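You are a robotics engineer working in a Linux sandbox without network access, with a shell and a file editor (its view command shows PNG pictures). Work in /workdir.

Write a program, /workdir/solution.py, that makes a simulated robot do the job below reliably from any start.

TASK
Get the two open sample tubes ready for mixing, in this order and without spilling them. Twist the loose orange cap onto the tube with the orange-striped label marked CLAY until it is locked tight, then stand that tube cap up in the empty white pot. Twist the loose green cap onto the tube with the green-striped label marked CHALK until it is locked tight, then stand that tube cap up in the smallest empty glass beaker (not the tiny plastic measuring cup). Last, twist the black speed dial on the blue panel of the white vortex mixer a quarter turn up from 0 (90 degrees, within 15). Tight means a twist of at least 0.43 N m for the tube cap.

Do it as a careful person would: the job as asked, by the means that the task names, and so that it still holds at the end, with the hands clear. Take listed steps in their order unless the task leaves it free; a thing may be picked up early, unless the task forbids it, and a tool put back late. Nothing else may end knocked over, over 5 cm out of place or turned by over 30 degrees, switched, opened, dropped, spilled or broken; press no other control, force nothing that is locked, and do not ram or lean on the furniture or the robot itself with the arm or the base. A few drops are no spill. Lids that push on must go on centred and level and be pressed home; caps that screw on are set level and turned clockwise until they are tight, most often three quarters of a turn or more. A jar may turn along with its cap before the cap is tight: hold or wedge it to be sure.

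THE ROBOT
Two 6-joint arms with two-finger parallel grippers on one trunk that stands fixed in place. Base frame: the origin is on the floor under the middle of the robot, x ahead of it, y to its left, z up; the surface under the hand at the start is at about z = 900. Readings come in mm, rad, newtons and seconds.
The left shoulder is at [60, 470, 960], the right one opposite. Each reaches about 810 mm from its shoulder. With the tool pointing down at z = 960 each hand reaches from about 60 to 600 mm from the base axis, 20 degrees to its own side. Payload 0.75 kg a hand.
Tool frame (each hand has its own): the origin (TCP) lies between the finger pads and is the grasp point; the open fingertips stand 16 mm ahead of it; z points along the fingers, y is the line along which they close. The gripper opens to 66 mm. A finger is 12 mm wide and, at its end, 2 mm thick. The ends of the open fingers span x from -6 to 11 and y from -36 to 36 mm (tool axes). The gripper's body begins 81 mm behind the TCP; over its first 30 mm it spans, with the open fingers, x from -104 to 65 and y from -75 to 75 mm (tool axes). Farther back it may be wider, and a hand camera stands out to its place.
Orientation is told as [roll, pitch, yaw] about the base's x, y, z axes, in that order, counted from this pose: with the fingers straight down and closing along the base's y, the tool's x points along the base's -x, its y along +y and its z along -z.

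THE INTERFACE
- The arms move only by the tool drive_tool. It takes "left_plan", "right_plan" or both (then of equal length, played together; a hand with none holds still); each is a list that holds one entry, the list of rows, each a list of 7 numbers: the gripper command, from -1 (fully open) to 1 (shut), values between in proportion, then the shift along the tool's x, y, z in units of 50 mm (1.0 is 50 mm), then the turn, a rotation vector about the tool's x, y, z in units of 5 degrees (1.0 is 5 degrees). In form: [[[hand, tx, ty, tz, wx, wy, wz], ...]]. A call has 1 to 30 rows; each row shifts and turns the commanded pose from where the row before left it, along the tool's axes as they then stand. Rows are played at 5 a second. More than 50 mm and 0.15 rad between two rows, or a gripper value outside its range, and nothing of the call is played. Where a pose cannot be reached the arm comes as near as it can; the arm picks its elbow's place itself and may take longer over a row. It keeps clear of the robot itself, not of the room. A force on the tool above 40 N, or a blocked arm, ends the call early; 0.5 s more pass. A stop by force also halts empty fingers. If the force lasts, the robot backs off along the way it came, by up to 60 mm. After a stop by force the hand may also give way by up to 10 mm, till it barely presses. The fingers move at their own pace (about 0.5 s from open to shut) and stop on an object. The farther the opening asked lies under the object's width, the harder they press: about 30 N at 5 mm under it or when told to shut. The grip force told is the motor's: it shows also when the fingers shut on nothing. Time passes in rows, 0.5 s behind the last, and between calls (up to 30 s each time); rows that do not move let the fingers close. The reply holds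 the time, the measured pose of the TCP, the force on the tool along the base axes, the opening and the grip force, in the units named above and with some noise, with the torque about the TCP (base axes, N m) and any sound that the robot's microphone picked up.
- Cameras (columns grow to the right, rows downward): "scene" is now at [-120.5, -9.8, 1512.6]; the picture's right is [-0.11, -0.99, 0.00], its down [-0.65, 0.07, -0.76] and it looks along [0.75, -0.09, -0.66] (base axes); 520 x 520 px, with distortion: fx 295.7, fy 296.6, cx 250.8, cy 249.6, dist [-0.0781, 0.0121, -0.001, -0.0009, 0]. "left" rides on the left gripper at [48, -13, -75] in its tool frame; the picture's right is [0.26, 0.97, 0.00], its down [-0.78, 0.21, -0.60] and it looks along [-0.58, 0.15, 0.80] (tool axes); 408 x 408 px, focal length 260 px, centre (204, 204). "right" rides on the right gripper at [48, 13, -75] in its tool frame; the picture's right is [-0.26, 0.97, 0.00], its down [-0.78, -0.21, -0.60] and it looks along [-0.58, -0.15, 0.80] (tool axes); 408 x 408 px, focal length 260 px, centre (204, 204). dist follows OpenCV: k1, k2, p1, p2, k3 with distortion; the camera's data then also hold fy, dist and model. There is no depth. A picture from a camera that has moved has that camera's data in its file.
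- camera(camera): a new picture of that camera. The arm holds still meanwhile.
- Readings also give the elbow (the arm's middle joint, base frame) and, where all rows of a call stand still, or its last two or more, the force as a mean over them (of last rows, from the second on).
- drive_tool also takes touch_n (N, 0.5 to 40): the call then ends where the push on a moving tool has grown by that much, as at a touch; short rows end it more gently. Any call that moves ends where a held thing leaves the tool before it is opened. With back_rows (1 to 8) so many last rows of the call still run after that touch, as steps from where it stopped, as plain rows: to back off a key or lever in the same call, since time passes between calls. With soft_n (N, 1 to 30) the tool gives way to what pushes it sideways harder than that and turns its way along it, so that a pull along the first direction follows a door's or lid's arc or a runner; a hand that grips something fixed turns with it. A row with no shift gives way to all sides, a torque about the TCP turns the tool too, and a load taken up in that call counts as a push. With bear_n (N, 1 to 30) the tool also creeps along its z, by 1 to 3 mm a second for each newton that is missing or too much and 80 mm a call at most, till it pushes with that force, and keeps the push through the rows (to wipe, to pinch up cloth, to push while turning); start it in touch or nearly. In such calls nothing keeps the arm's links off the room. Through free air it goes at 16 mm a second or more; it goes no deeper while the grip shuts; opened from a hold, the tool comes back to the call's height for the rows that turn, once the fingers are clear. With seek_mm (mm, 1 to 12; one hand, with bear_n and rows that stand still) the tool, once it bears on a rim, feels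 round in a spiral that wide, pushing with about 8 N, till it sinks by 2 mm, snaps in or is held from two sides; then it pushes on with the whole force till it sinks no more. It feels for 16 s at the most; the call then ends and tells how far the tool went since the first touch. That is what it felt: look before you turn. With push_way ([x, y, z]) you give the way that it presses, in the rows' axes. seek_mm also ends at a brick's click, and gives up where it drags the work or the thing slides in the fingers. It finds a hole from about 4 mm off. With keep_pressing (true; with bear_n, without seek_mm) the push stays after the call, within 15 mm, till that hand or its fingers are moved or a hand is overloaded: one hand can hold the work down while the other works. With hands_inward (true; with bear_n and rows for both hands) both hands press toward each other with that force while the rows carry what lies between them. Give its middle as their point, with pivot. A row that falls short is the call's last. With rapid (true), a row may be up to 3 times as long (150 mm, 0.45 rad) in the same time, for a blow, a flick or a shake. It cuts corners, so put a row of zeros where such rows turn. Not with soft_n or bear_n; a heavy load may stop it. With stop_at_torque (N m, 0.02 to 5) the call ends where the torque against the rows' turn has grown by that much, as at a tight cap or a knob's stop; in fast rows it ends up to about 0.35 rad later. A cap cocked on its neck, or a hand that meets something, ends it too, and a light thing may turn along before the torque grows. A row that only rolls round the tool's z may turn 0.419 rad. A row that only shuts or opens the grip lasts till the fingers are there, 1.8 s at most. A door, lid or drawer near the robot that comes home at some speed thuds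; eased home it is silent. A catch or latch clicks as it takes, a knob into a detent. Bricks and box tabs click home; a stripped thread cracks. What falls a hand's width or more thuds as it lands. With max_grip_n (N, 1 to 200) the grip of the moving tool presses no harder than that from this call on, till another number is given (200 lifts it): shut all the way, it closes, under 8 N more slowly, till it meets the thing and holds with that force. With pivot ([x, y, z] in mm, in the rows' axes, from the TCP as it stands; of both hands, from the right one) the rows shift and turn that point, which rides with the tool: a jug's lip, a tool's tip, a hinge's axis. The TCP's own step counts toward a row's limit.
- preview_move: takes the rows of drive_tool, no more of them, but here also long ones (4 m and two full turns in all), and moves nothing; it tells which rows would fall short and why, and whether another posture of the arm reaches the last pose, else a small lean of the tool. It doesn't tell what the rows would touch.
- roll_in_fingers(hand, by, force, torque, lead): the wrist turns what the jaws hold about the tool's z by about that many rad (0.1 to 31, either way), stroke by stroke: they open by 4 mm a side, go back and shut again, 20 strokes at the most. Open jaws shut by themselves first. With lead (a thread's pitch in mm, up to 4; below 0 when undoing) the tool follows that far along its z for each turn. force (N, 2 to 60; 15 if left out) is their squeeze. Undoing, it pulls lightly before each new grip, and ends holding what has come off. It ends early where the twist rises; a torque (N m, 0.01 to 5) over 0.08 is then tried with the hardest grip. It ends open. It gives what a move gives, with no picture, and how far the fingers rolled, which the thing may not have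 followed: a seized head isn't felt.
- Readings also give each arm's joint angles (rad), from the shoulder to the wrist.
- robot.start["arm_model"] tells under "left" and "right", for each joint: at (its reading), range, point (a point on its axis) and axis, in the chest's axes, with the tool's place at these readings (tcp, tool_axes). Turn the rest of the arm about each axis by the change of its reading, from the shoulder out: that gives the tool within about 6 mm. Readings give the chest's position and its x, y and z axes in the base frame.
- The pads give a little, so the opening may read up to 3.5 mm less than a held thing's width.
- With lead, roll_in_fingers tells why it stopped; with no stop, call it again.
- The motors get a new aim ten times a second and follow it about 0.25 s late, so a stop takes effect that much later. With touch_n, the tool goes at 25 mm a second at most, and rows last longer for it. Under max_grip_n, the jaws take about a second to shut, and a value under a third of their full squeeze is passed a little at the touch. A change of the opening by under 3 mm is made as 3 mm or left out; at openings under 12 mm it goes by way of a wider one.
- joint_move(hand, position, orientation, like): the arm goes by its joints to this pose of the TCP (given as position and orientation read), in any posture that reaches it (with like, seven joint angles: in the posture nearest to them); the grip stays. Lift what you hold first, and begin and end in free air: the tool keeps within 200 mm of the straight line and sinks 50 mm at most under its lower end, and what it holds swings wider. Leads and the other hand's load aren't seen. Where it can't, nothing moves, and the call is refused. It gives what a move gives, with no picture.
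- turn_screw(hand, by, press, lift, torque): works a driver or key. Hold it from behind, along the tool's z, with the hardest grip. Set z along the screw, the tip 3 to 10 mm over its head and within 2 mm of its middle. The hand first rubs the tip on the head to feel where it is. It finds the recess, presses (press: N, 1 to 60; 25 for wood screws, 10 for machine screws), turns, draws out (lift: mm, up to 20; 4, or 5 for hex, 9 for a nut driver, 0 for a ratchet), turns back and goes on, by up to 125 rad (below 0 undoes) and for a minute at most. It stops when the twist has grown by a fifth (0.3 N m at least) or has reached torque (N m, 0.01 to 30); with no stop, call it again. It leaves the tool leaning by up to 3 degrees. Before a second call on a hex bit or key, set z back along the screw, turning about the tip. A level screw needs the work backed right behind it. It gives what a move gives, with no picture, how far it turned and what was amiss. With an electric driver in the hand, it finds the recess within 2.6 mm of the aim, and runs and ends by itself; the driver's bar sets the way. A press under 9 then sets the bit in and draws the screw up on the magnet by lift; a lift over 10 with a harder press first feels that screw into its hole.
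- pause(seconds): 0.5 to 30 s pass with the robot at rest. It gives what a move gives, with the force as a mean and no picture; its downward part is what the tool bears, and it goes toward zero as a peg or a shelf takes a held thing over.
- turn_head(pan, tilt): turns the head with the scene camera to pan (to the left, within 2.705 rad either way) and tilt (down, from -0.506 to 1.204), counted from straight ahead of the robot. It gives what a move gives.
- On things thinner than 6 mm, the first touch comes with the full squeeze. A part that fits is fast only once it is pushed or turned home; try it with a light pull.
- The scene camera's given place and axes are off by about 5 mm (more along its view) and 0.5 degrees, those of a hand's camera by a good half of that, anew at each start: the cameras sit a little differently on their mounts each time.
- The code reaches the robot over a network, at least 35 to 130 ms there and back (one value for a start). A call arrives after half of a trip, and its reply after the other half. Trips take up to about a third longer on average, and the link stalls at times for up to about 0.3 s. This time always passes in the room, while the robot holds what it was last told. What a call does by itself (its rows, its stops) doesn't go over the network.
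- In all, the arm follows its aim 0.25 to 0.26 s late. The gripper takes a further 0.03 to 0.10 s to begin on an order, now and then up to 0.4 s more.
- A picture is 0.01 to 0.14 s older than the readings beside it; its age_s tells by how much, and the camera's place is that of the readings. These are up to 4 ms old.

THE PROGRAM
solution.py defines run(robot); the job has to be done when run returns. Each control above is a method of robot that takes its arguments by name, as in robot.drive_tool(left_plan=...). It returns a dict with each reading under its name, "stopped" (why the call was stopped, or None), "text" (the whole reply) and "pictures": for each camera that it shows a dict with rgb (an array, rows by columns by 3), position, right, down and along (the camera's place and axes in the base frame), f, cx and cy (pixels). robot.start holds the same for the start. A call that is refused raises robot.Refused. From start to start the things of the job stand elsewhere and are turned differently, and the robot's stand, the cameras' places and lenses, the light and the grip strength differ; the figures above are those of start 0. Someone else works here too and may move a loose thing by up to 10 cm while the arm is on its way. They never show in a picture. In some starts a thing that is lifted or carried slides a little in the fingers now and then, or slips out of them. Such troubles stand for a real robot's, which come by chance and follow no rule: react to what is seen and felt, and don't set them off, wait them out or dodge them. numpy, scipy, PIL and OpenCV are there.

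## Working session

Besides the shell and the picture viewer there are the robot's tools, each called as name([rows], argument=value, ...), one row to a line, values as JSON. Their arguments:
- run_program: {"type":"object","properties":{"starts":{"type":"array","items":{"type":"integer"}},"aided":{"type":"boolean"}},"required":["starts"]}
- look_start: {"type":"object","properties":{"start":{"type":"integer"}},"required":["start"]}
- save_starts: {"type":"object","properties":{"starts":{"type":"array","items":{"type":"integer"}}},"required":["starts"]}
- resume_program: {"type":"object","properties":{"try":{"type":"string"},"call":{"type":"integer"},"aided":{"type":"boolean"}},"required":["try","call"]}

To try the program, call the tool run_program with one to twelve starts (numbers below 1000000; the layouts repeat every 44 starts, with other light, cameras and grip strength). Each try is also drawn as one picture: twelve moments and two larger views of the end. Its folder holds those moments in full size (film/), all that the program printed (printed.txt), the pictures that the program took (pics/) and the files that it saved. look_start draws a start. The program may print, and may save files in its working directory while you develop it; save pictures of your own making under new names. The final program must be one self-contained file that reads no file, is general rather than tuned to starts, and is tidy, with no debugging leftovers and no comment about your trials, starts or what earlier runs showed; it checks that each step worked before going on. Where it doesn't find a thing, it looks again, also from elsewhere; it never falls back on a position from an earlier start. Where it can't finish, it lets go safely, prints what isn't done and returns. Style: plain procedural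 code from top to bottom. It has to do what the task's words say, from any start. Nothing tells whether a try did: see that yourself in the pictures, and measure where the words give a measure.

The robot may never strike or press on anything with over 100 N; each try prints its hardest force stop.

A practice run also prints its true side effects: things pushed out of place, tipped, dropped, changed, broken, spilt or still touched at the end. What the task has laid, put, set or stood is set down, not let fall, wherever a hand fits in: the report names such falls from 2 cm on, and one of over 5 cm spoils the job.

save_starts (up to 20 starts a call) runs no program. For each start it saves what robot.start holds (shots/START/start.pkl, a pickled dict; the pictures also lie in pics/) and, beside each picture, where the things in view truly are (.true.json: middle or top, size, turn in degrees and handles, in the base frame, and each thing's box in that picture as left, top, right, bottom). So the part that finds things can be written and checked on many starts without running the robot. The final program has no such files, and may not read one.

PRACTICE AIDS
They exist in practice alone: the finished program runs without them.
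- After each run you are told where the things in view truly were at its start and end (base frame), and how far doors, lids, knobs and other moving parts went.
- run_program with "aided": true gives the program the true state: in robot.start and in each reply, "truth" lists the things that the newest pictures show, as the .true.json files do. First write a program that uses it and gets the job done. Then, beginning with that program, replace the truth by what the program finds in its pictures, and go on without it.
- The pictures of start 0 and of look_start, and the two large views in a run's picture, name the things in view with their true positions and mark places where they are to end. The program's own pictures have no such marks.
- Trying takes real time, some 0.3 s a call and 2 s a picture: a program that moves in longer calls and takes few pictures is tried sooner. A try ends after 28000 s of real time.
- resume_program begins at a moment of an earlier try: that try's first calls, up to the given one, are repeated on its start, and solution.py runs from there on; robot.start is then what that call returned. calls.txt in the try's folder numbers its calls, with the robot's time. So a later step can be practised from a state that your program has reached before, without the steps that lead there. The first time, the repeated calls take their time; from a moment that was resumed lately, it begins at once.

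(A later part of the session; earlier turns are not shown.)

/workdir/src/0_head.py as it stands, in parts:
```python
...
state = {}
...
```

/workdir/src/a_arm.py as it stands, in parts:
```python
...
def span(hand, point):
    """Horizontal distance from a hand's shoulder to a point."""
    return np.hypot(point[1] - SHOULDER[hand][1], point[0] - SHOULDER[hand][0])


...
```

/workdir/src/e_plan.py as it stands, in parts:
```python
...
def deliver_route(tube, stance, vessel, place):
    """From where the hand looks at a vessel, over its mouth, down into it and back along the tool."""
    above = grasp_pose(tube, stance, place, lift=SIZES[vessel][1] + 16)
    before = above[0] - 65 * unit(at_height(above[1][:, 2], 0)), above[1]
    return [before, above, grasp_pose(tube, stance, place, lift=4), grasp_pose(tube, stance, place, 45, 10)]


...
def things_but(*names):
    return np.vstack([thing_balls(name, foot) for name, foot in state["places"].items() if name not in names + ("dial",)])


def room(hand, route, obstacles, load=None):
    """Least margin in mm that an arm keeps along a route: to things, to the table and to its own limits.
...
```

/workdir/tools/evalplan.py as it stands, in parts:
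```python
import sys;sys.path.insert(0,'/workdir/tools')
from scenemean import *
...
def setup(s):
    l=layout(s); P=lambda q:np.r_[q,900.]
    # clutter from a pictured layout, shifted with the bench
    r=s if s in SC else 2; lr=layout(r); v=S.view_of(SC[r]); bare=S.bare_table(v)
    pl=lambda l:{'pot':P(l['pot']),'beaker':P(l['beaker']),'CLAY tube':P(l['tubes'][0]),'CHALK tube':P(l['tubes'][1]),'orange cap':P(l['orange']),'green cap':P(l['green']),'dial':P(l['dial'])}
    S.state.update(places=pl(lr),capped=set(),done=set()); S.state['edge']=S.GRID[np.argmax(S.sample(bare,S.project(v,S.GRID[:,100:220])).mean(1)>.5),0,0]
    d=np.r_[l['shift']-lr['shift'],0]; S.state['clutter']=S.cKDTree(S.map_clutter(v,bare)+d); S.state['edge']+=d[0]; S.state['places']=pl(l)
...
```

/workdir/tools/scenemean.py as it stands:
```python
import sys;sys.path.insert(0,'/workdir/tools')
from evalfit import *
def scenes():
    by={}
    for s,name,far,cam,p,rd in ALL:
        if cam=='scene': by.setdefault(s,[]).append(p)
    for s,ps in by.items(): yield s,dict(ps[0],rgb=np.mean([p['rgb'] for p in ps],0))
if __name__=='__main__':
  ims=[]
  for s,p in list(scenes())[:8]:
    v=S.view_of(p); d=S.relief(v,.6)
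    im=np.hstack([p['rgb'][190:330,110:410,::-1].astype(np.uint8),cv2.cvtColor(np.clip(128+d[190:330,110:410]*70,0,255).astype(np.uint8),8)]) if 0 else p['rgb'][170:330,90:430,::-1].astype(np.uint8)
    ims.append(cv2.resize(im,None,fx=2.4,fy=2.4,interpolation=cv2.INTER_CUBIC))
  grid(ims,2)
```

```bash
cd /workdir; cat > tmp/t.py <<'E'
import sys;sys.path.insert(0,'/workdir/tools')
from evalplan import *
for s in (15,19,29,32,28,0,33):
    setup(s); PL=S.state['places']; S.state['capped']|={'CLAY tube','CHALK tube'}; PL['CLAY tube']=PL['pot']+[0,0,7]; del PL['orange cap'],PL['green cap']
    T='CHALK tube'; others=S.things_but(T,'beaker'); print(s,'pot',PL['pot'][:2],'beaker',PL['beaker'][:2],[round(S.span(h,PL['beaker'])) for h in S.HANDS])
    for roll in (np.pi,0):
        R=[]
        for h in S.HANDS:
            for dip in (.9,.8,.7,.62,.55,.47,.4,.34,.28,.22,.15):
                for veer in np.arange(-1.1,1.15,.1):
                    st=(h,round(veer,1),dip,roll); r=S.deliver_route(T,st,'beaker',PL['beaker']); R.append((min(S.room(h,r[:3],others,T),S.room(h,r[:1:-1],others)),h[0],float(st[1]),dip))
        print('  ',round(roll),[(round(r[0]),)+r[1:] for r in sorted(R)[::-1][:6]])
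E
python tmp/t.py
```

```text
15 pot [571. -28.] beaker [660. -52.] [795, 731]
   3 [(20, 'r', 0.5, 0.15), (18, 'r', 0.5, 0.22), (17, 'r', 0.4, 0.28), (16, 'r', 0.4, 0.22), (16, 'r', 0.4, 0.15), (13, 'r', 0.4, 0.34)]
   0 [(20, 'r', 0.5, 0.15), (18, 'r', 0.5, 0.22), (17, 'r', 0.4, 0.28), (16, 'r', 0.4, 0.22), (16, 'r', 0.4, 0.15), (13, 'r', 0.4, 0.34)]
19 pot [ 526. -146.] beaker [645. -52.] [784, 719]
   3 [(14, 'r', -0.5, 0.34), (11, 'r', -0.4, 0.4), (10, 'r', 0.5, 0.34), (9, 'r', -0.4, 0.34), (8, 'r', -0.5, 0.28), (7, 'r', -0.4, 0.28)]
   0 [(17, 'r', -0.4, 0.4), (14, 'r', -0.4, 0.34), (14, 'r', -0.5, 0.34), (14, 'r', 0.5, 0.34), (8, 'r', -0.3, 0.47), (8, 'r', -0.5, 0.28)]
29 pot [ 519. -154.] beaker [ 670. -118.] [847, 704]
   3 [(22, 'r', 0.7, 0.15), (22, 'r', 0.6, 0.28), (22, 'r', 0.6, 0.22), (22, 'r', 0.6, 0.15), (22, 'r', 0.5, 0.4), (22, 'r', 0.5, 0.34)]
   0 [(22, 'r', 0.7, 0.15), (22, 'r', 0.6, 0.28), (22, 'r', 0.6, 0.22), (22, 'r', 0.6, 0.15), (22, 'r', 0.5, 0.4), (22, 'r', 0.5, 0.34)]
32 pot [510. -28.] beaker [666. -67.] [810, 728]
   3 [(22, 'r', 0.5, 0.22), (22, 'r', 0.4, 0.28), (22, 'r', 0.4, 0.22), (22, 'r', 0.4, 0.15), (22, 'r', 0.3, 0.34), (22, 'r', 0.3, 0.28)]
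   0 [(22, 'r', 0.4, 0.28), (22, 'r', 0.4, 0.22), (22, 'r', 0.4, 0.15), (22, 'r', 0.3, 0.34), (22, 'r', 0.3, 0.28), (22, 'r', 0.3, 0.22)]
28 pot [ 565. -172.] beaker [ 668. -113.] [842, 705]
   3 [(10, 'r', -0.4, 0.47), (10, 'r', 0.4, 0.47), (8, 'r', 0.5, 0.47), (8, 'r', 0.3, 0.55), (8, 'r', -0.5, 0.47), (6, 'r', -0.3, 0.55)]
   0 [(8, 'r', 0.5, 0.47), (6, 'r', -0.5, 0.47), (4, 'r', 0.5, 0.4), (4, 'r', 0.6, 0.4), (4, 'r', -0.6, 0.4), (3, 'r', -0.5, 0.4)]
0 pot [605. -74.] beaker [681.  67.] [740, 821]
   3 [(13, 'l', 0.1, 0.4), (11, 'l', 0.2, 0.34), (10, 'l', 0.3, 0.34), (10, 'l', 0.1, 0.34), (9, 'l', 0.2, 0.28), (9, 'l', 0.4, 0.28)]
   0 [(9, 'l', 0.4, 0.28), (8, 'l', 0.4, 0.22), (8, 'l', 0.5, 0.15), (7, 'l', 0.4, 0.15), (7, 'l', 0.1, 0.34), (7, 'l', 0.1, 0.4)]
33 pot [520. -37.] beaker [673.  68.] [733, 816]
   3 [(13, 'l', 0.2, 0.4), (11, 'l', 0.3, 0.34), (10, 'l', 0.1, 0.4), (10, 'l', 0.1, 0.34), (10, 'l', 0.3, 0.4), (10, 'l', 0.2, 0.34)]
   0 [(10, 'l', 0.4, 0.34), (9, 'l', 0.4, 0.28), (8, 'l', 0.3, 0.34), (8, 'l', 0.5, 0.22), (8, 'l', 0.3, 0.4), (8, 'l', 0.4, 0.22)]
```

```bash
cd /workdir; ls; ls src tools exp dev; wc -l src/*.py; cat tools/mk.sh; cat src/0_head.py src/a_arm.py
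```

```text
__pycache__
dev
exp
pics
runs
shots
solution.py
src
start0
tmp
tools
dev:
__pycache__
capfit.py
data.py
harness.py
kin.py
layouts0.pkl
layouts_raw.pkl
manh.py
mock.py

exp:
common.py
e1.py
e2.py
e3.py
e4.py
e5.py

src:
0_head.py
a_arm.py
b_view.py
c_outline.py
d_survey.py
e_plan.py
y_note.py

tools:
camerr.py
evalbare.py
evalfit.py
evalplan.py
evalsurvey.py
evalsurvey2.py
layouts.py
meanpatch.py
mk.sh
mont.py
pics.py
sagfit.py
scenemean.py
shapefit.py
showbad.py
showshots.py
summ.py
t1.py
t2.py
t3.py
tagpics.py
taufit.py
tipfit.py
tips.py
unwrap.py
zoomtube.py
   43 src/0_head.py
  229 src/a_arm.py
   90 src/b_view.py
  171 src/c_outline.py
  144 src/d_survey.py
  212 src/e_plan.py
    1 src/y_note.py
  890 total
#!/bin/bash
# mk.sh exp.py : experiment build (library parts + experiment); mk.sh : plain build
cd /workdir
if [ -n "$1" ]; then (for f in src/[0-9a-y]_*.py; do cat $f; echo; done; echo "import sys; sys.path.insert(0,'/workdir/dev'); from harness import *"; cat $1) > solution.py
else (for f in src/[0-9a-z]_*.py; do cat $f; [ $f != src/z_run.py ] && echo && echo; done) > solution.py; fi
python3 -m py_compile solution.py && echo built
"""Cap two sample tubes, stand them in the pot and the beaker, and set the mixer's dial."""
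import warnings

import cv2
import numpy as np
from scipy.optimize import least_squares
from scipy.spatial import cKDTree
from scipy.spatial.distance import cdist
from scipy.spatial.transform import Rotation

warnings.filterwarnings("ignore", message="Gimbal lock")

# The robot (mm, rad).
HANDS = ("left", "right")
SHOULDER = {"left": np.array([60.0, 470, 960]), "right": np.array([60.0, -470, 960])}
UPPER_ARM, FOREARM, HAND_LENGTH, ELBOW_BEND = 305.85, 300.0, 199.7, 0.196
JOINT_LOW = np.array([-3.0, -1.75, 0.1, -3.0, -1.78, -3.0])
JOINT_HIGH = np.array([3.0, 1.2, 3.0, 3.0, 2.17, 3.0])
JOINT_DEADBAND = np.array([0.0008, 0.0012, 0.0015, 0.003, 0.003, 0.004])
TOOL_DOWN = np.diag([-1.0, 1.0, -1.0])
FULL_OPENING = 66.0
FINGER_OUTLINE = np.array([[12.4, 13.6, -6], [9.2, 0, 16], [-1.2, 0, 16], [-11.9, 2.9, -14]])
UP = np.array([0.0, 0.0, 1.0])

# The things (mm).
TABLE = 900.0
JOBS = (("CLAY tube", "orange cap", "pot"), ("CHALK tube", "green cap", "beaker"))
THINGS = ("pot", "orange cap", "green cap", "dial", "CLAY tube", "CHALK tube", "beaker")
SIZES = {"tube": (15, 110), "capped tube": (18, 114), "cap": (18, 12), "pot": (32, 90), "beaker": (28, 71)}
RIM, CAP_SEAT = 110.0, 101.5
DIAL_HEIGHT, DIAL_DIP = 53.0, 0.63

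state = {}


class Trouble(Exception):
    """A step didn't work as meant."""



def form(name):
    """What a thing is, apart from its colour."""
    return "capped tube" if name in state["capped"] else name.split()[-1]
# ---------------------------------------------------------------- arm geometry

def turn(axis, angle):
    """Rotation matrix about a unit axis."""
    return Rotation.from_rotvec(np.multiply(axis, angle)).as_matrix()


def turn_y(angle):
    c, s = np.cos(angle), np.sin(angle)
    return np.array([[c, 0, s], [0, 1, 0], [-s, 0, c]])


def turn_z(angle):
    c, s = np.cos(angle), np.sin(angle)
    return np.array([[c, -s, 0], [s, c, 0], [0, 0, 1]])


def rotvec(matrix):
    return Rotation.from_matrix(matrix).as_rotvec()


def unit(v):
    return v / np.linalg.norm(v, axis=-1, keepdims=True)


def at_height(point, z):
    return np.array([point[0], point[1], z], float)


def tool_axes(heading, dip, roll=0.0):
    """Tool pointing along a heading and dipping under the horizon, its camera underneath."""
    return turn_z(heading) @ turn_y(dip + np.pi / 2) @ turn_z(roll)


def other(hand):
    return HANDS[hand == "left"]


def outward(hand, point):
    """Heading from a hand's shoulder to a point."""
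    return np.arctan2(point[1] - SHOULDER[hand][1], point[0] - SHOULDER[hand][0])


def span(hand, point):
    """Horizontal distance from a hand's shoulder to a point."""
    return np.hypot(point[1] - SHOULDER[hand][1], point[0] - SHOULDER[hand][0])


def forward(hand, q):
    """TCP, tool axes and elbow for six joint angles."""
    base = turn_z(q[0])
    elbow = SHOULDER[hand] + (base @ turn_y(q[1] + ELBOW_BEND))[:, 2] * UPPER_ARM
    forearm = base @ turn_y(q[1] + q[2])
    axes = forearm @ turn_z(q[3]) @ turn_y(q[4]) @ turn_z(q[5])
    return elbow + forearm[:, 2] * FOREARM + axes[:, 2] * HAND_LENGTH, axes, elbow


def inverse(hand, point, axes, near=None):
    """Joint angles for a pose (elbow up, wrist nearest to `near`); None if out of reach."""
    wrist = point - axes[:, 2] * HAND_LENGTH - SHOULDER[hand]
    cosine = (wrist @ wrist - UPPER_ARM ** 2 - FOREARM ** 2) / (2 * UPPER_ARM * FOREARM)
    if abs(cosine) > 0.992:
        return None
    bend = np.arccos(cosine)
    heading = np.arctan2(wrist[1], wrist[0])
    lean = (np.arctan2(np.hypot(wrist[0], wrist[1]), wrist[2])
            - np.arctan2(FOREARM * np.sin(bend), UPPER_ARM + FOREARM * cosine))
    local = (turn_z(heading) @ turn_y(lean + bend)).T @ axes
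    pitch, twist = np.arccos(np.clip(local[2, 2], -1, 1)), np.arctan2(local[1, 2], local[0, 2])
    if abs(twist - (0.0 if near is None else near[3])) > np.pi / 2:
        pitch, twist = -pitch, twist - np.pi * np.sign(twist)
    rest = (turn_z(twist) @ turn_y(pitch)).T @ local
    q = np.array([heading, lean - ELBOW_BEND, bend + ELBOW_BEND,
                  twist, pitch, np.arctan2(rest[1, 0], rest[0, 0])])
    return q if np.all((q > JOINT_LOW) & (q < JOINT_HIGH)) else None


def give(q):
    """How far each soft joint sags under gravity, and how far friction makes it trail."""
    angles = np.cumsum([q[1], q[2], q[4]]) + [ELBOW_BEND, 0, 0]
    load = np.sin(angles) @ [0.61, 0.60, 0.20]
    sag = np.array([0, 0.026 * load, 0.006, 0, 0.004 * np.sin(angles[2]), 0])
    drag = np.array([0.0025, 0.004 + 0.0135 * load, 0.006, 0.0025, 0.0035, 0.0025])
    return sag, drag


# ---------------------------------------------------------------- moving

def call(name, **arguments):
    """Use one control of the robot and keep its readings."""
    reply = getattr(state["robot"], name)(**arguments)
    if "clock" in reply:
        state["reading"] = reply
    return reply


def pose(hand):
    reading = state["reading"]
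    angles = Rotation.from_euler("xyz", reading[hand + "_orientation"])
    return np.array(reading[hand + "_position"]), angles.as_matrix() @ TOOL_DOWN


def joints(hand):
    q = np.delete(state["reading"][hand + "_joint angles"], 2)
    return q * [-1, 1, 1, -1, 1, -1] if hand == "left" else q


def gap(hand):
    return state["reading"][hand + "_finger_gap"]


def rows_between(hand, start, end):
    """The rows that take the commanded pose from start to end."""
    shift, spin = end[0] - start[0], rotvec(start[1].T @ end[1])
    count = int(max(np.linalg.norm(shift) / 48, np.linalg.norm(spin) / 0.145)) + 1
    rows = []
    for k in range(count):
        axes = start[1] @ turn(spin, k / count)
        step = np.r_[axes.T @ shift / 50, np.degrees(spin) / 5] / count
        rows.append([state["grip"][hand]] + step.tolist())
    return rows


def follow(hand, poses, **options):
    """Drive through poses, a row each, leading every joint by its sag and its friction."""
    q = inverse(hand, *pose(hand), joints(hand))
    q = joints(hand) if q is None else q
    way = state["way"][hand].copy()
    sag, drag = give(q)
    aim = forward(hand, q - sag + drag * way)
    rows, ways = [], []
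    for point, axes in poses:
        goal = inverse(hand, point, axes, q)
        if goal is None:
            raise Trouble(f"the {hand} arm can't reach {np.round(point)}")
        moving = abs(goal - q) > JOINT_DEADBAND
        way = np.where(moving, np.sign(goal - q), way)
        q = np.where(moving, goal, q)
        sag, drag = give(q)
        last, aim = aim, forward(hand, q - sag + drag * way)
        new = rows_between(hand, last, aim)
        rows += new
        ways += [way] * len(new)
    for k in range(0, len(rows), 30):
        reply = call("drive_tool", **{hand + "_plan": [rows[k:k + 30]]}, **options)
        if reply["stopped"]:
            slacken(hand)
            return reply["stopped"]
        state["way"][hand] = ways[min(k + 29, len(rows) - 1)]
    return None


def slacken(hand):
    """Note that the robot has made the measured pose its commanded one."""
    sag, drag = give(joints(hand))
    state["way"][hand] = np.clip(sag / drag, -1, 1)


def line(start, end, step=30.0, spin_step=0.11):
    """Poses along a straight line, easing into the last one."""
    spin = rotvec(end[1] @ start[1].T)
    count = max(np.linalg.norm(end[0] - start[0]) / step, np.linalg.norm(spin) / spin_step)
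    shares = np.arange(1, int(count) + 2) / (int(count) + 1)
    if count > 0.6:
        shares = np.r_[shares[:-1], 1 - 0.3 * shares[0], 1]
    return [(start[0] + (end[0] - start[0]) * s, turn(spin, s) @ start[1]) for s in shares]


def move(hand, point, axes=None, within=1.5, step=30.0):
    """Go straight to a pose and correct until the readings lie near enough to it."""
    axes = pose(hand)[1] if axes is None else axes
    for attempt in range(5):
        here = pose(hand)
        off = np.linalg.norm(point - here[0])
        askew = np.linalg.norm(rotvec(axes @ here[1].T))
        if off < within and askew < 0.008 + 0.004 * within:
            break
        stopped = follow(hand, line(here, (point, axes), step))
        if stopped:
            raise Trouble(f"the {hand} hand was stopped: {stopped}")


def raised(hand, q):
    """The same posture, lifted about the shoulder until the hand is high over everything."""
    q = q.copy()
    while forward(hand, q)[0][2] < 1195:
        q[1] -= 0.03
    return q


def swing(hand, q):
    """Go by the joints to a posture in free air."""
    way = np.sign(q - joints(hand))
    sag, drag = give(q)
    aim, aim_axes, _ = forward(hand, q - sag + drag * way)
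    like = np.insert(q * [-1, 1, 1, -1, 1, -1] if hand == "left" else q, 2, 0.0)
    call("joint_move", hand=hand, position=aim.tolist(), like=like.tolist(),
         orientation=Rotation.from_matrix(aim_axes @ TOOL_DOWN).as_euler("xyz").tolist())
    state["way"][hand] = way


def go_to(hand, point, axes):
    """From high up, swing over a pose and come down to it."""
    q = inverse(hand, point, axes)
    if q is None:
        raise Trouble(f"the {hand} arm can't reach {np.round(point)}")
    state["parked"].discard(hand)
    swing(hand, raised(hand, q))
    move(hand, point, axes, within=5)


def rise(hand):
    move(hand, *forward(hand, raised(hand, joints(hand)))[:2], within=25)


def park(*hands):
    """Take hands out of the way of the scene camera and of each other."""
    for hand in hands:
        if hand not in state["parked"]:
            side = 1 if hand == "left" else -1
            swing(hand, inverse(hand, np.array([280, 400 * side, 1200.0]), tool_axes(-0.3 * side, 1.4)))
            state["parked"].add(hand)


def set_grip(hand, opening, **options):
    """Ask for an opening in mm; 0 shuts the fingers."""
    state["grip"][hand] = float(np.clip(1 - 2 * opening / FULL_OPENING, -1, 1))
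    row = [state["grip"][hand], 0, 0, 0, 0, 0, 0]
    call("drive_tool", **{hand + "_plan": [[row]]}, **options)
```

```bash
cd /workdir; cat src/b_view.py src/c_outline.py
```

```text
# ---------------------------------------------------------------- pictures

def view_of(picture):
    """A picture with its camera's place, axes and lens, and its colours on a log scale."""
    colours = np.log(np.asarray(picture["rgb"], np.float32) + 12)
    place = np.array(picture["position"], float)
    return {"place": place, "pivot": place,
            "axes": np.array([picture["right"], picture["down"], picture["along"]], float).T,
            "focal": np.array([picture["f"], picture.get("fy", picture["f"])], float),
            "centre": np.array([picture["cx"], picture["cy"]], float),
            "dist": picture.get("dist"), "colours": colours, "grey": colours.mean(2),
            "open": np.pad(np.ones(np.subtract(colours.shape[:2], 4), np.float32), 2)}


def project(view, points):
    """Pixels of points in the base frame."""
    local = (points - view["place"]) @ view["axes"]
    flat = local[..., :2] / np.maximum(local[..., 2:], 1.0)
    if view["dist"] is not None:
        k1, k2, p1, p2, k3 = view["dist"]
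        r2 = (flat ** 2).sum(-1, keepdims=True)
        gain = 1 + r2 * (k1 + r2 * (k2 + r2 * k3)) + 2 * (flat @ [[p2], [p1]])
        flat = flat * gain + r2 * [p2, p1]
    return view["centre"] + view["focal"] * flat


def sample(image, pixels):
    """Interpolated values of an image at an array of pixels."""
    flat = pixels.reshape(-1, 2).astype(np.float32)
    padded = np.resize(flat, (len(flat) // 1024 + 1, 1024, 2))
    values = cv2.remap(image, padded, None, cv2.INTER_LINEAR, borderMode=cv2.BORDER_REPLICATE)
    return values.reshape(-1, *image.shape[2:])[:len(flat)].reshape(pixels.shape[:-1] + image.shape[2:])


def hues(view):
    """Brightness, redness and blueness of each pixel, relative to the white things in the picture."""
    low, high = np.percentile(view["grey"][view["open"] > 0], [70, 95])
    white = np.median(view["colours"][(view["grey"] >= low) & (view["grey"] <= high)], 0)
    return (view["colours"] - white) @ np.float32([[1 / 3, 1, 0], [1 / 3, -1, -1], [1 / 3, 0, 1]])


def finger_corners(hand):
    """The corners of both fingers' outlines in the base frame, as the readings place them."""
    point, axes = pose(hand)
    corners = (FINGER_OUTLINE + [0, gap(hand) / 2, 0]) * np.array([[[1, -1, 1]], [[1, 1, 1]]])
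    return point + corners @ axes.T


def hand_view(hand, picture):
    """A hand camera's picture, its place corrected and the fingers masked out."""
    view = view_of(picture)
    view["pivot"], axes = pose(hand)
    view["place"] = view["place"] + axes @ state["eye"][hand]
    hidden = np.zeros(view["open"].shape, np.uint8)
    for back, tip, heel, root in project(view, finger_corners(hand)):
        wedge = [tip + 600 * unit(back - tip), tip, heel, heel + 600 * unit(root - heel)]
        cv2.fillPoly(hidden, [np.round(wedge).astype(np.int32)], 1)
    view["open"] *= 1 - cv2.dilate(hidden, np.ones((7, 7), np.uint8))
    return view


def look(hand):
    """Take a picture with a hand's camera."""
    picture = call("camera", camera=hand)["pictures"][hand]
    if hand not in state["calibrated"] and calibrate_eye(hand, hand_view(hand, picture)):
        state["calibrated"].add(hand)
    return hand_view(hand, picture)


def calibrate_eye(hand, view):
    """Find how far a hand's camera sits from its given place, by the fingertips against the table."""
    corners = finger_corners(hand)
    along = np.diff(corners, axis=1)[:, :, None]
    points = corners[:, :-1, None] + np.linspace(0.1, 0.9, 6)[:, None] * along
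    shift = np.zeros(3)
    for reach in (22, 14, 8, 4):
        pixels = project(view, points - shift)
        normals = unit(project(view, points - shift + 0.01 * along) - pixels) @ [[0, 1], [-1, 0]]
        normals[0] *= -1
        offsets = np.arange(-reach, reach + 0.1, 0.25)
        across = pixels[..., None, :] + normals[..., None, :] * offsets[:, None]
        rise = np.gradient(sample(cv2.GaussianBlur(np.exp(view["grey"]), (0, 0), 0.7), across), axis=-1)
        edges = pixels + normals * offsets[rise.argmax(-1)][..., None]
        fit = least_squares(lambda s: ((project(view, points - s) - edges) * normals).sum(-1).ravel(),
                            shift, loss="soft_l1")
        shift = fit.x
    if np.mean(abs(fit.fun) < 1) < 0.9:
        return False
    state["eye"][hand] = state["eye"][hand] + shift @ pose(hand)[1]
    return True
# ---------------------------------------------------------------- fitting the outlines of round things

def ring(height, radius, start, end, pieces, kind):
    """Pieces of a circle. Its near half runs from -1 to 1, its far half from 1 to 3."""
    marks = np.linspace(start, end, pieces + 1)
    return [(height, height, radius, radius, a, b, *kind) for a, b in zip(marks, marks[1:])]


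def flanks(low, high, low_radius, high_radius, pieces, kind):
    """Pieces of the two sides of a round thing's silhouette."""
    heights, radii = np.linspace(low, high, pieces + 1), np.linspace(low_radius, high_radius, pieces + 1)
    left = [(heights[k], heights[k + 1], radii[k], radii[k + 1], 1, 1, *kind) for k in range(pieces)]
    return left + [(b, a, s, r, -1, -1, *kind) for a, b, r, s, *_ in left]


def puck(low, high, radius):
    """The outline of a dark disc, seen from above."""
    return ring(high, radius, 1, 3, 8, DARKER) + flanks(low, high, radius, radius, 1, DARKER) + ring(low, radius, -1, 1, 8, DARKER)


def outline(view, shape, feet, axes):
    """Pixels along the pieces of a shape's outline, for each of many poses."""
    shares = np.linspace(0, 1, 5)
    height, radius, mark = (shape[:, k, None] + (shape[:, k + 1] - shape[:, k])[:, None] * shares for k in (0, 2, 4))
    toward = view["place"] - feet
    toward = toward - axes * (toward * axes).sum(1, keepdims=True)
    distance = np.linalg.norm(toward, axis=1)[:, None, None]
    graze = np.arccos(np.minimum(1.1 * radius.max() / distance, 0.98))
    angle = graze * np.clip(mark, -1, 1) + (np.pi - graze) * np.maximum(mark - 1, 0)
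    frame = np.stack([unit(toward), np.cross(axes, unit(toward)), axes], 1)
    local = np.stack(np.broadcast_arrays(radius * np.cos(angle), radius * np.sin(angle), height), -1)
    return project(view, feet[:, None, None] + local @ frame[:, None])


def relief(view, blur):
    """The picture's fine detail, scaled so that faint and strong edges count alike."""
    detail = cv2.GaussianBlur(view["grey"], (0, 0), blur) - cv2.GaussianBlur(view["grey"], (0, 0), 2.5 * blur + 0.5)
    detail *= view["open"]
    grain = np.median(abs(detail[view["open"] > 0]))
    return detail / np.sqrt(cv2.GaussianBlur(detail ** 2, (0, 0), 2 * blur + 1) + (3 * grain + 0.001) ** 2)


def evidence(view, detail, width, shape, feet, axes):
    """How well the picture shows a shape in each of many poses, up to 1."""
    pixels = outline(view, shape, feet, axes)
    along = np.diff(pixels, axis=2)
    length = np.linalg.norm(along, axis=-1) + 1e-6
    middles = pixels[:, :, :-1] + along / 2
    outward_step = along[..., ::-1] * [-width, width] / length[..., None]
    inside, on, outside = ((sample(detail, middles + k * outward_step) * length).sum(2) / length.sum(2) for k in (-1, 0, 1))
    step, dark_line = (outside - inside) / 2, (outside + inside) / 3 - on / 1.5
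    strength = shape[:, 6] * step + shape[:, 7] * dark_line + shape[:, 8] * np.hypot(step, dark_line)
    weight = np.sqrt(length.sum(2))
    return (weight * np.tanh(strength)).sum(1) / weight.sum(1)


def climb(score, start, spread, rounds=10):
    """Maximise a score of many parameters by sampling in a shrinking cloud."""
    random = np.random.default_rng(0)
    best, cloud = np.array(start, float), np.diag(np.square(spread))
    for _ in range(rounds):
        tries = np.vstack([best, random.multivariate_normal(best, cloud, 300)])
        scores = score(tries)
        elite = tries[np.argsort(-scores)[:25]]
        best, cloud = elite.mean(0), 0.25 * cloud + 1.1 * np.cov(elite.T)
    return best, score(best[None])[0]


def apparent(view, poses, axis=UP):
    """Where things and their axes seem to be when the hand is truly tipped by the last two numbers."""
    tip = np.c_[poses[:, 3:], 0 * poses[:, 0]]
    return poses[:, :3] - np.cross(tip, poses[:, :3] - view["pivot"]), unit(axis - np.cross(tip, axis))


def fit_upright(view, shape, guess, reach, tip=(0.0, 0.0), tip_doubt=0.05, height_doubt=2.5, axis=UP):
    """Find a standing thing near a guess; gives its score, its foot and the camera's tipping."""
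    prior = np.r_[guess, tip]
    pixel = np.linalg.norm(guess + shape[:, 0].mean() * UP - view["place"]) / view["focal"][0]
    offsets = np.arange(-reach, reach + 0.1, 2 * pixel)
    grid = prior + np.array([[x, y, 0, 0, 0] for x in offsets for y in offsets])
    soft, sharp = (view, relief(view, 1.3), 2.2), (view, relief(view, 0.7), 1.2)
    rough = np.concatenate([evidence(*soft, shape, *apparent(view, part, axis))
                            for part in np.array_split(grid, len(grid) // 2000 + 1)])

    def score(poses, picture=sharp):
        doubt = (poses[:, 2:] - prior[2:]) / [height_doubt, tip_doubt, tip_doubt]
        return evidence(*picture, shape, *apparent(view, poses, axis)) - 0.012 * (doubt ** 2).sum(1)

    fits = []
    for _, start in peaks(rough, grid, 6 * pixel, 3):
        spread = np.array([3 * pixel, 3 * pixel, 0.6 * height_doubt, 0.5 * tip_doubt, 0.5 * tip_doubt])
        start = climb(lambda poses: score(poses, soft), start, spread, 6)[0]
        fits.append(climb(score, start, 0.5 * spread))
    best, value = max(fits, key=lambda fit: fit[1])
    return value, best[:3], best[3:]


def peaks(scores, places, apart, count):
    """The best-scored places, no two close together."""
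    best = []
    while len(best) < count and len(scores):
        top = scores.argmax()
        best.append((scores[top], places[top]))
        far = np.linalg.norm(places[:, :2] - places[top, :2], axis=1) > apart
        scores, places = scores[far], places[far]
    return best


DARKER, BRIGHTER, DARK_LINE, ANY_EDGE = (1.5, 0, 0), (-1.5, 0, 0), (0, 1.5, 0), (0, 0, 1.2)
TUBE_FOOT = flanks(0, 40, 12.3, 13, 2, BRIGHTER) + ring(0, 12.3, -1, 1, 3, BRIGHTER)
SHAPES = {
    "tube": (ring(RIM, 14.1, 1, 3, 6, DARKER) + flanks(70, RIM, 14.4, 14.1, 2, DARKER) + TUBE_FOOT
             + ring(55, 12, 1, 3, 4, DARKER) + ring(55, 12, -1, 1, 2, DARKER)),
    "distant tube": (ring(RIM, 14.1, 1, 3, 2, DARKER) + flanks(0, RIM, 13, 14, 4, DARKER)
                     + ring(0, 13, -1, 1, 2, DARKER) + ring(55, 12, 1, 3, 2, DARKER)),
    "side of tube": flanks(10, RIM, 13.4, 14.2, 7, ANY_EDGE) + ring(RIM, 14.2, -1, 1, 4, ANY_EDGE),
    "cap": puck(0, 12, 17.8),
    "capped tube": puck(CAP_SEAT, CAP_SEAT + 12, 17.8) + TUBE_FOOT,
    "dial": puck(-14, 0, 13.3),
    "rim": flanks(75, RIM, 14.1, 14.2, 3, ANY_EDGE) + ring(RIM, 14.2, -1, 1, 8, DARKER),
    "cap from below": (ring(0, 15.3, -1, 1, 8, BRIGHTER) + flanks(0, 12, 17.8, 17.8, 2, ANY_EDGE)
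                       + ring(0, 17.8, -1, 1, 6, ANY_EDGE) + ring(12, 17.8, -1, 1, 6, ANY_EDGE)),
    "pot": ring(90, 28.5, -1, 3, 12, DARKER) + ring(0, 28, -1, 1, 3, ANY_EDGE) + flanks(5, 85, 28, 31, 2, ANY_EDGE),
    "distant pot": ring(90, 27, -1, 3, 8, DARKER) + ring(0, 29, -1, 1, 3, DARKER) + flanks(5, 85, 29, 31, 2, ANY_EDGE),
    "beaker": (ring(70, 26.5, -1, 1, 8, DARK_LINE) + ring(70, 26.5, 1, 3, 6, DARK_LINE)
               + flanks(25, 65, 24, 24, 1, ANY_EDGE)),
    "distant beaker": ring(70, 26.5, -1, 1, 4, DARK_LINE) + flanks(5, 70, 23, 24, 2, DARK_LINE),
}
SHAPES = {name: np.array(pieces) for name, pieces in SHAPES.items()}


# ---------------------------------------------------------------- matching painted things

def circle(centre, radius, across=np.eye(3)[:2]):
    """Points round a circle in the plane of two directions."""
    angles = np.arange(12) * np.pi / 6
    return centre + radius * np.c_[np.cos(angles), np.sin(angles)] @ across


def on_panel(spots, depth=14.0):
    """Points given leftward and upward on the mixer's panel, from the table under its knob's face."""
    spots = np.reshape(spots, (-1, 2))
    return DIAL_HEIGHT * UP + spots @ PANEL[:2] + depth * PANEL[2]


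def cap_pattern(paint, low):
    return [(paint, circle((low + 12) * UP, 5)), (paint, circle((low + 9) * UP, 13)), ("white", circle((low + 6) * UP, 30))]


def painted(hue, paint):
    """How closely each pixel matches a paint, from 0 to 1."""
    return np.exp(-0.5 * (((hue - np.float32(PAINTS[paint])) / np.float32([0.3, 0.15, 0.15])) ** 2).sum(-1))


def resemblance(view, hue, kind, feet):
    """How well the picture shows a kind's pattern of paints at each of many places, from 0 to 1."""
    shares = [sample(painted(hue, paint), project(view, feet[:, None] + points)).mean(1)
              for paint, points in PATTERNS[kind]]
    return np.prod(shares, 0) ** (1 / len(shares))


PAINTS = {"orange": (-0.65, 0.58, -0.55), "green": (-0.7, -0.57, -0.42), "blue": (-0.72, -0.28, 0.19),
          "black": (-1.25, 0, 0.04), "white": (-0.1, 0, 0)}
PANEL = np.array([[0, 1, 0], [np.sin(DIAL_DIP), 0, np.cos(DIAL_DIP)], [np.cos(DIAL_DIP), 0, -np.sin(DIAL_DIP)]])
PATTERNS = {
    "orange cap": cap_pattern("orange", 0), "CLAY tube": cap_pattern("orange", CAP_SEAT),
    "green cap": cap_pattern("green", 0), "CHALK tube": cap_pattern("green", CAP_SEAT),
    "dial": [("black", on_panel(circle(0, 8, np.eye(2)), 0)),
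             ("blue", on_panel([(y, z) for y in (-21, 22, 66) for z in (-20, -10, 0, 10)])),
             ("white", on_panel([(y, z) for y in (-15, 5, 25, 45, 65) for z in (-35, 36)]))],
}
```

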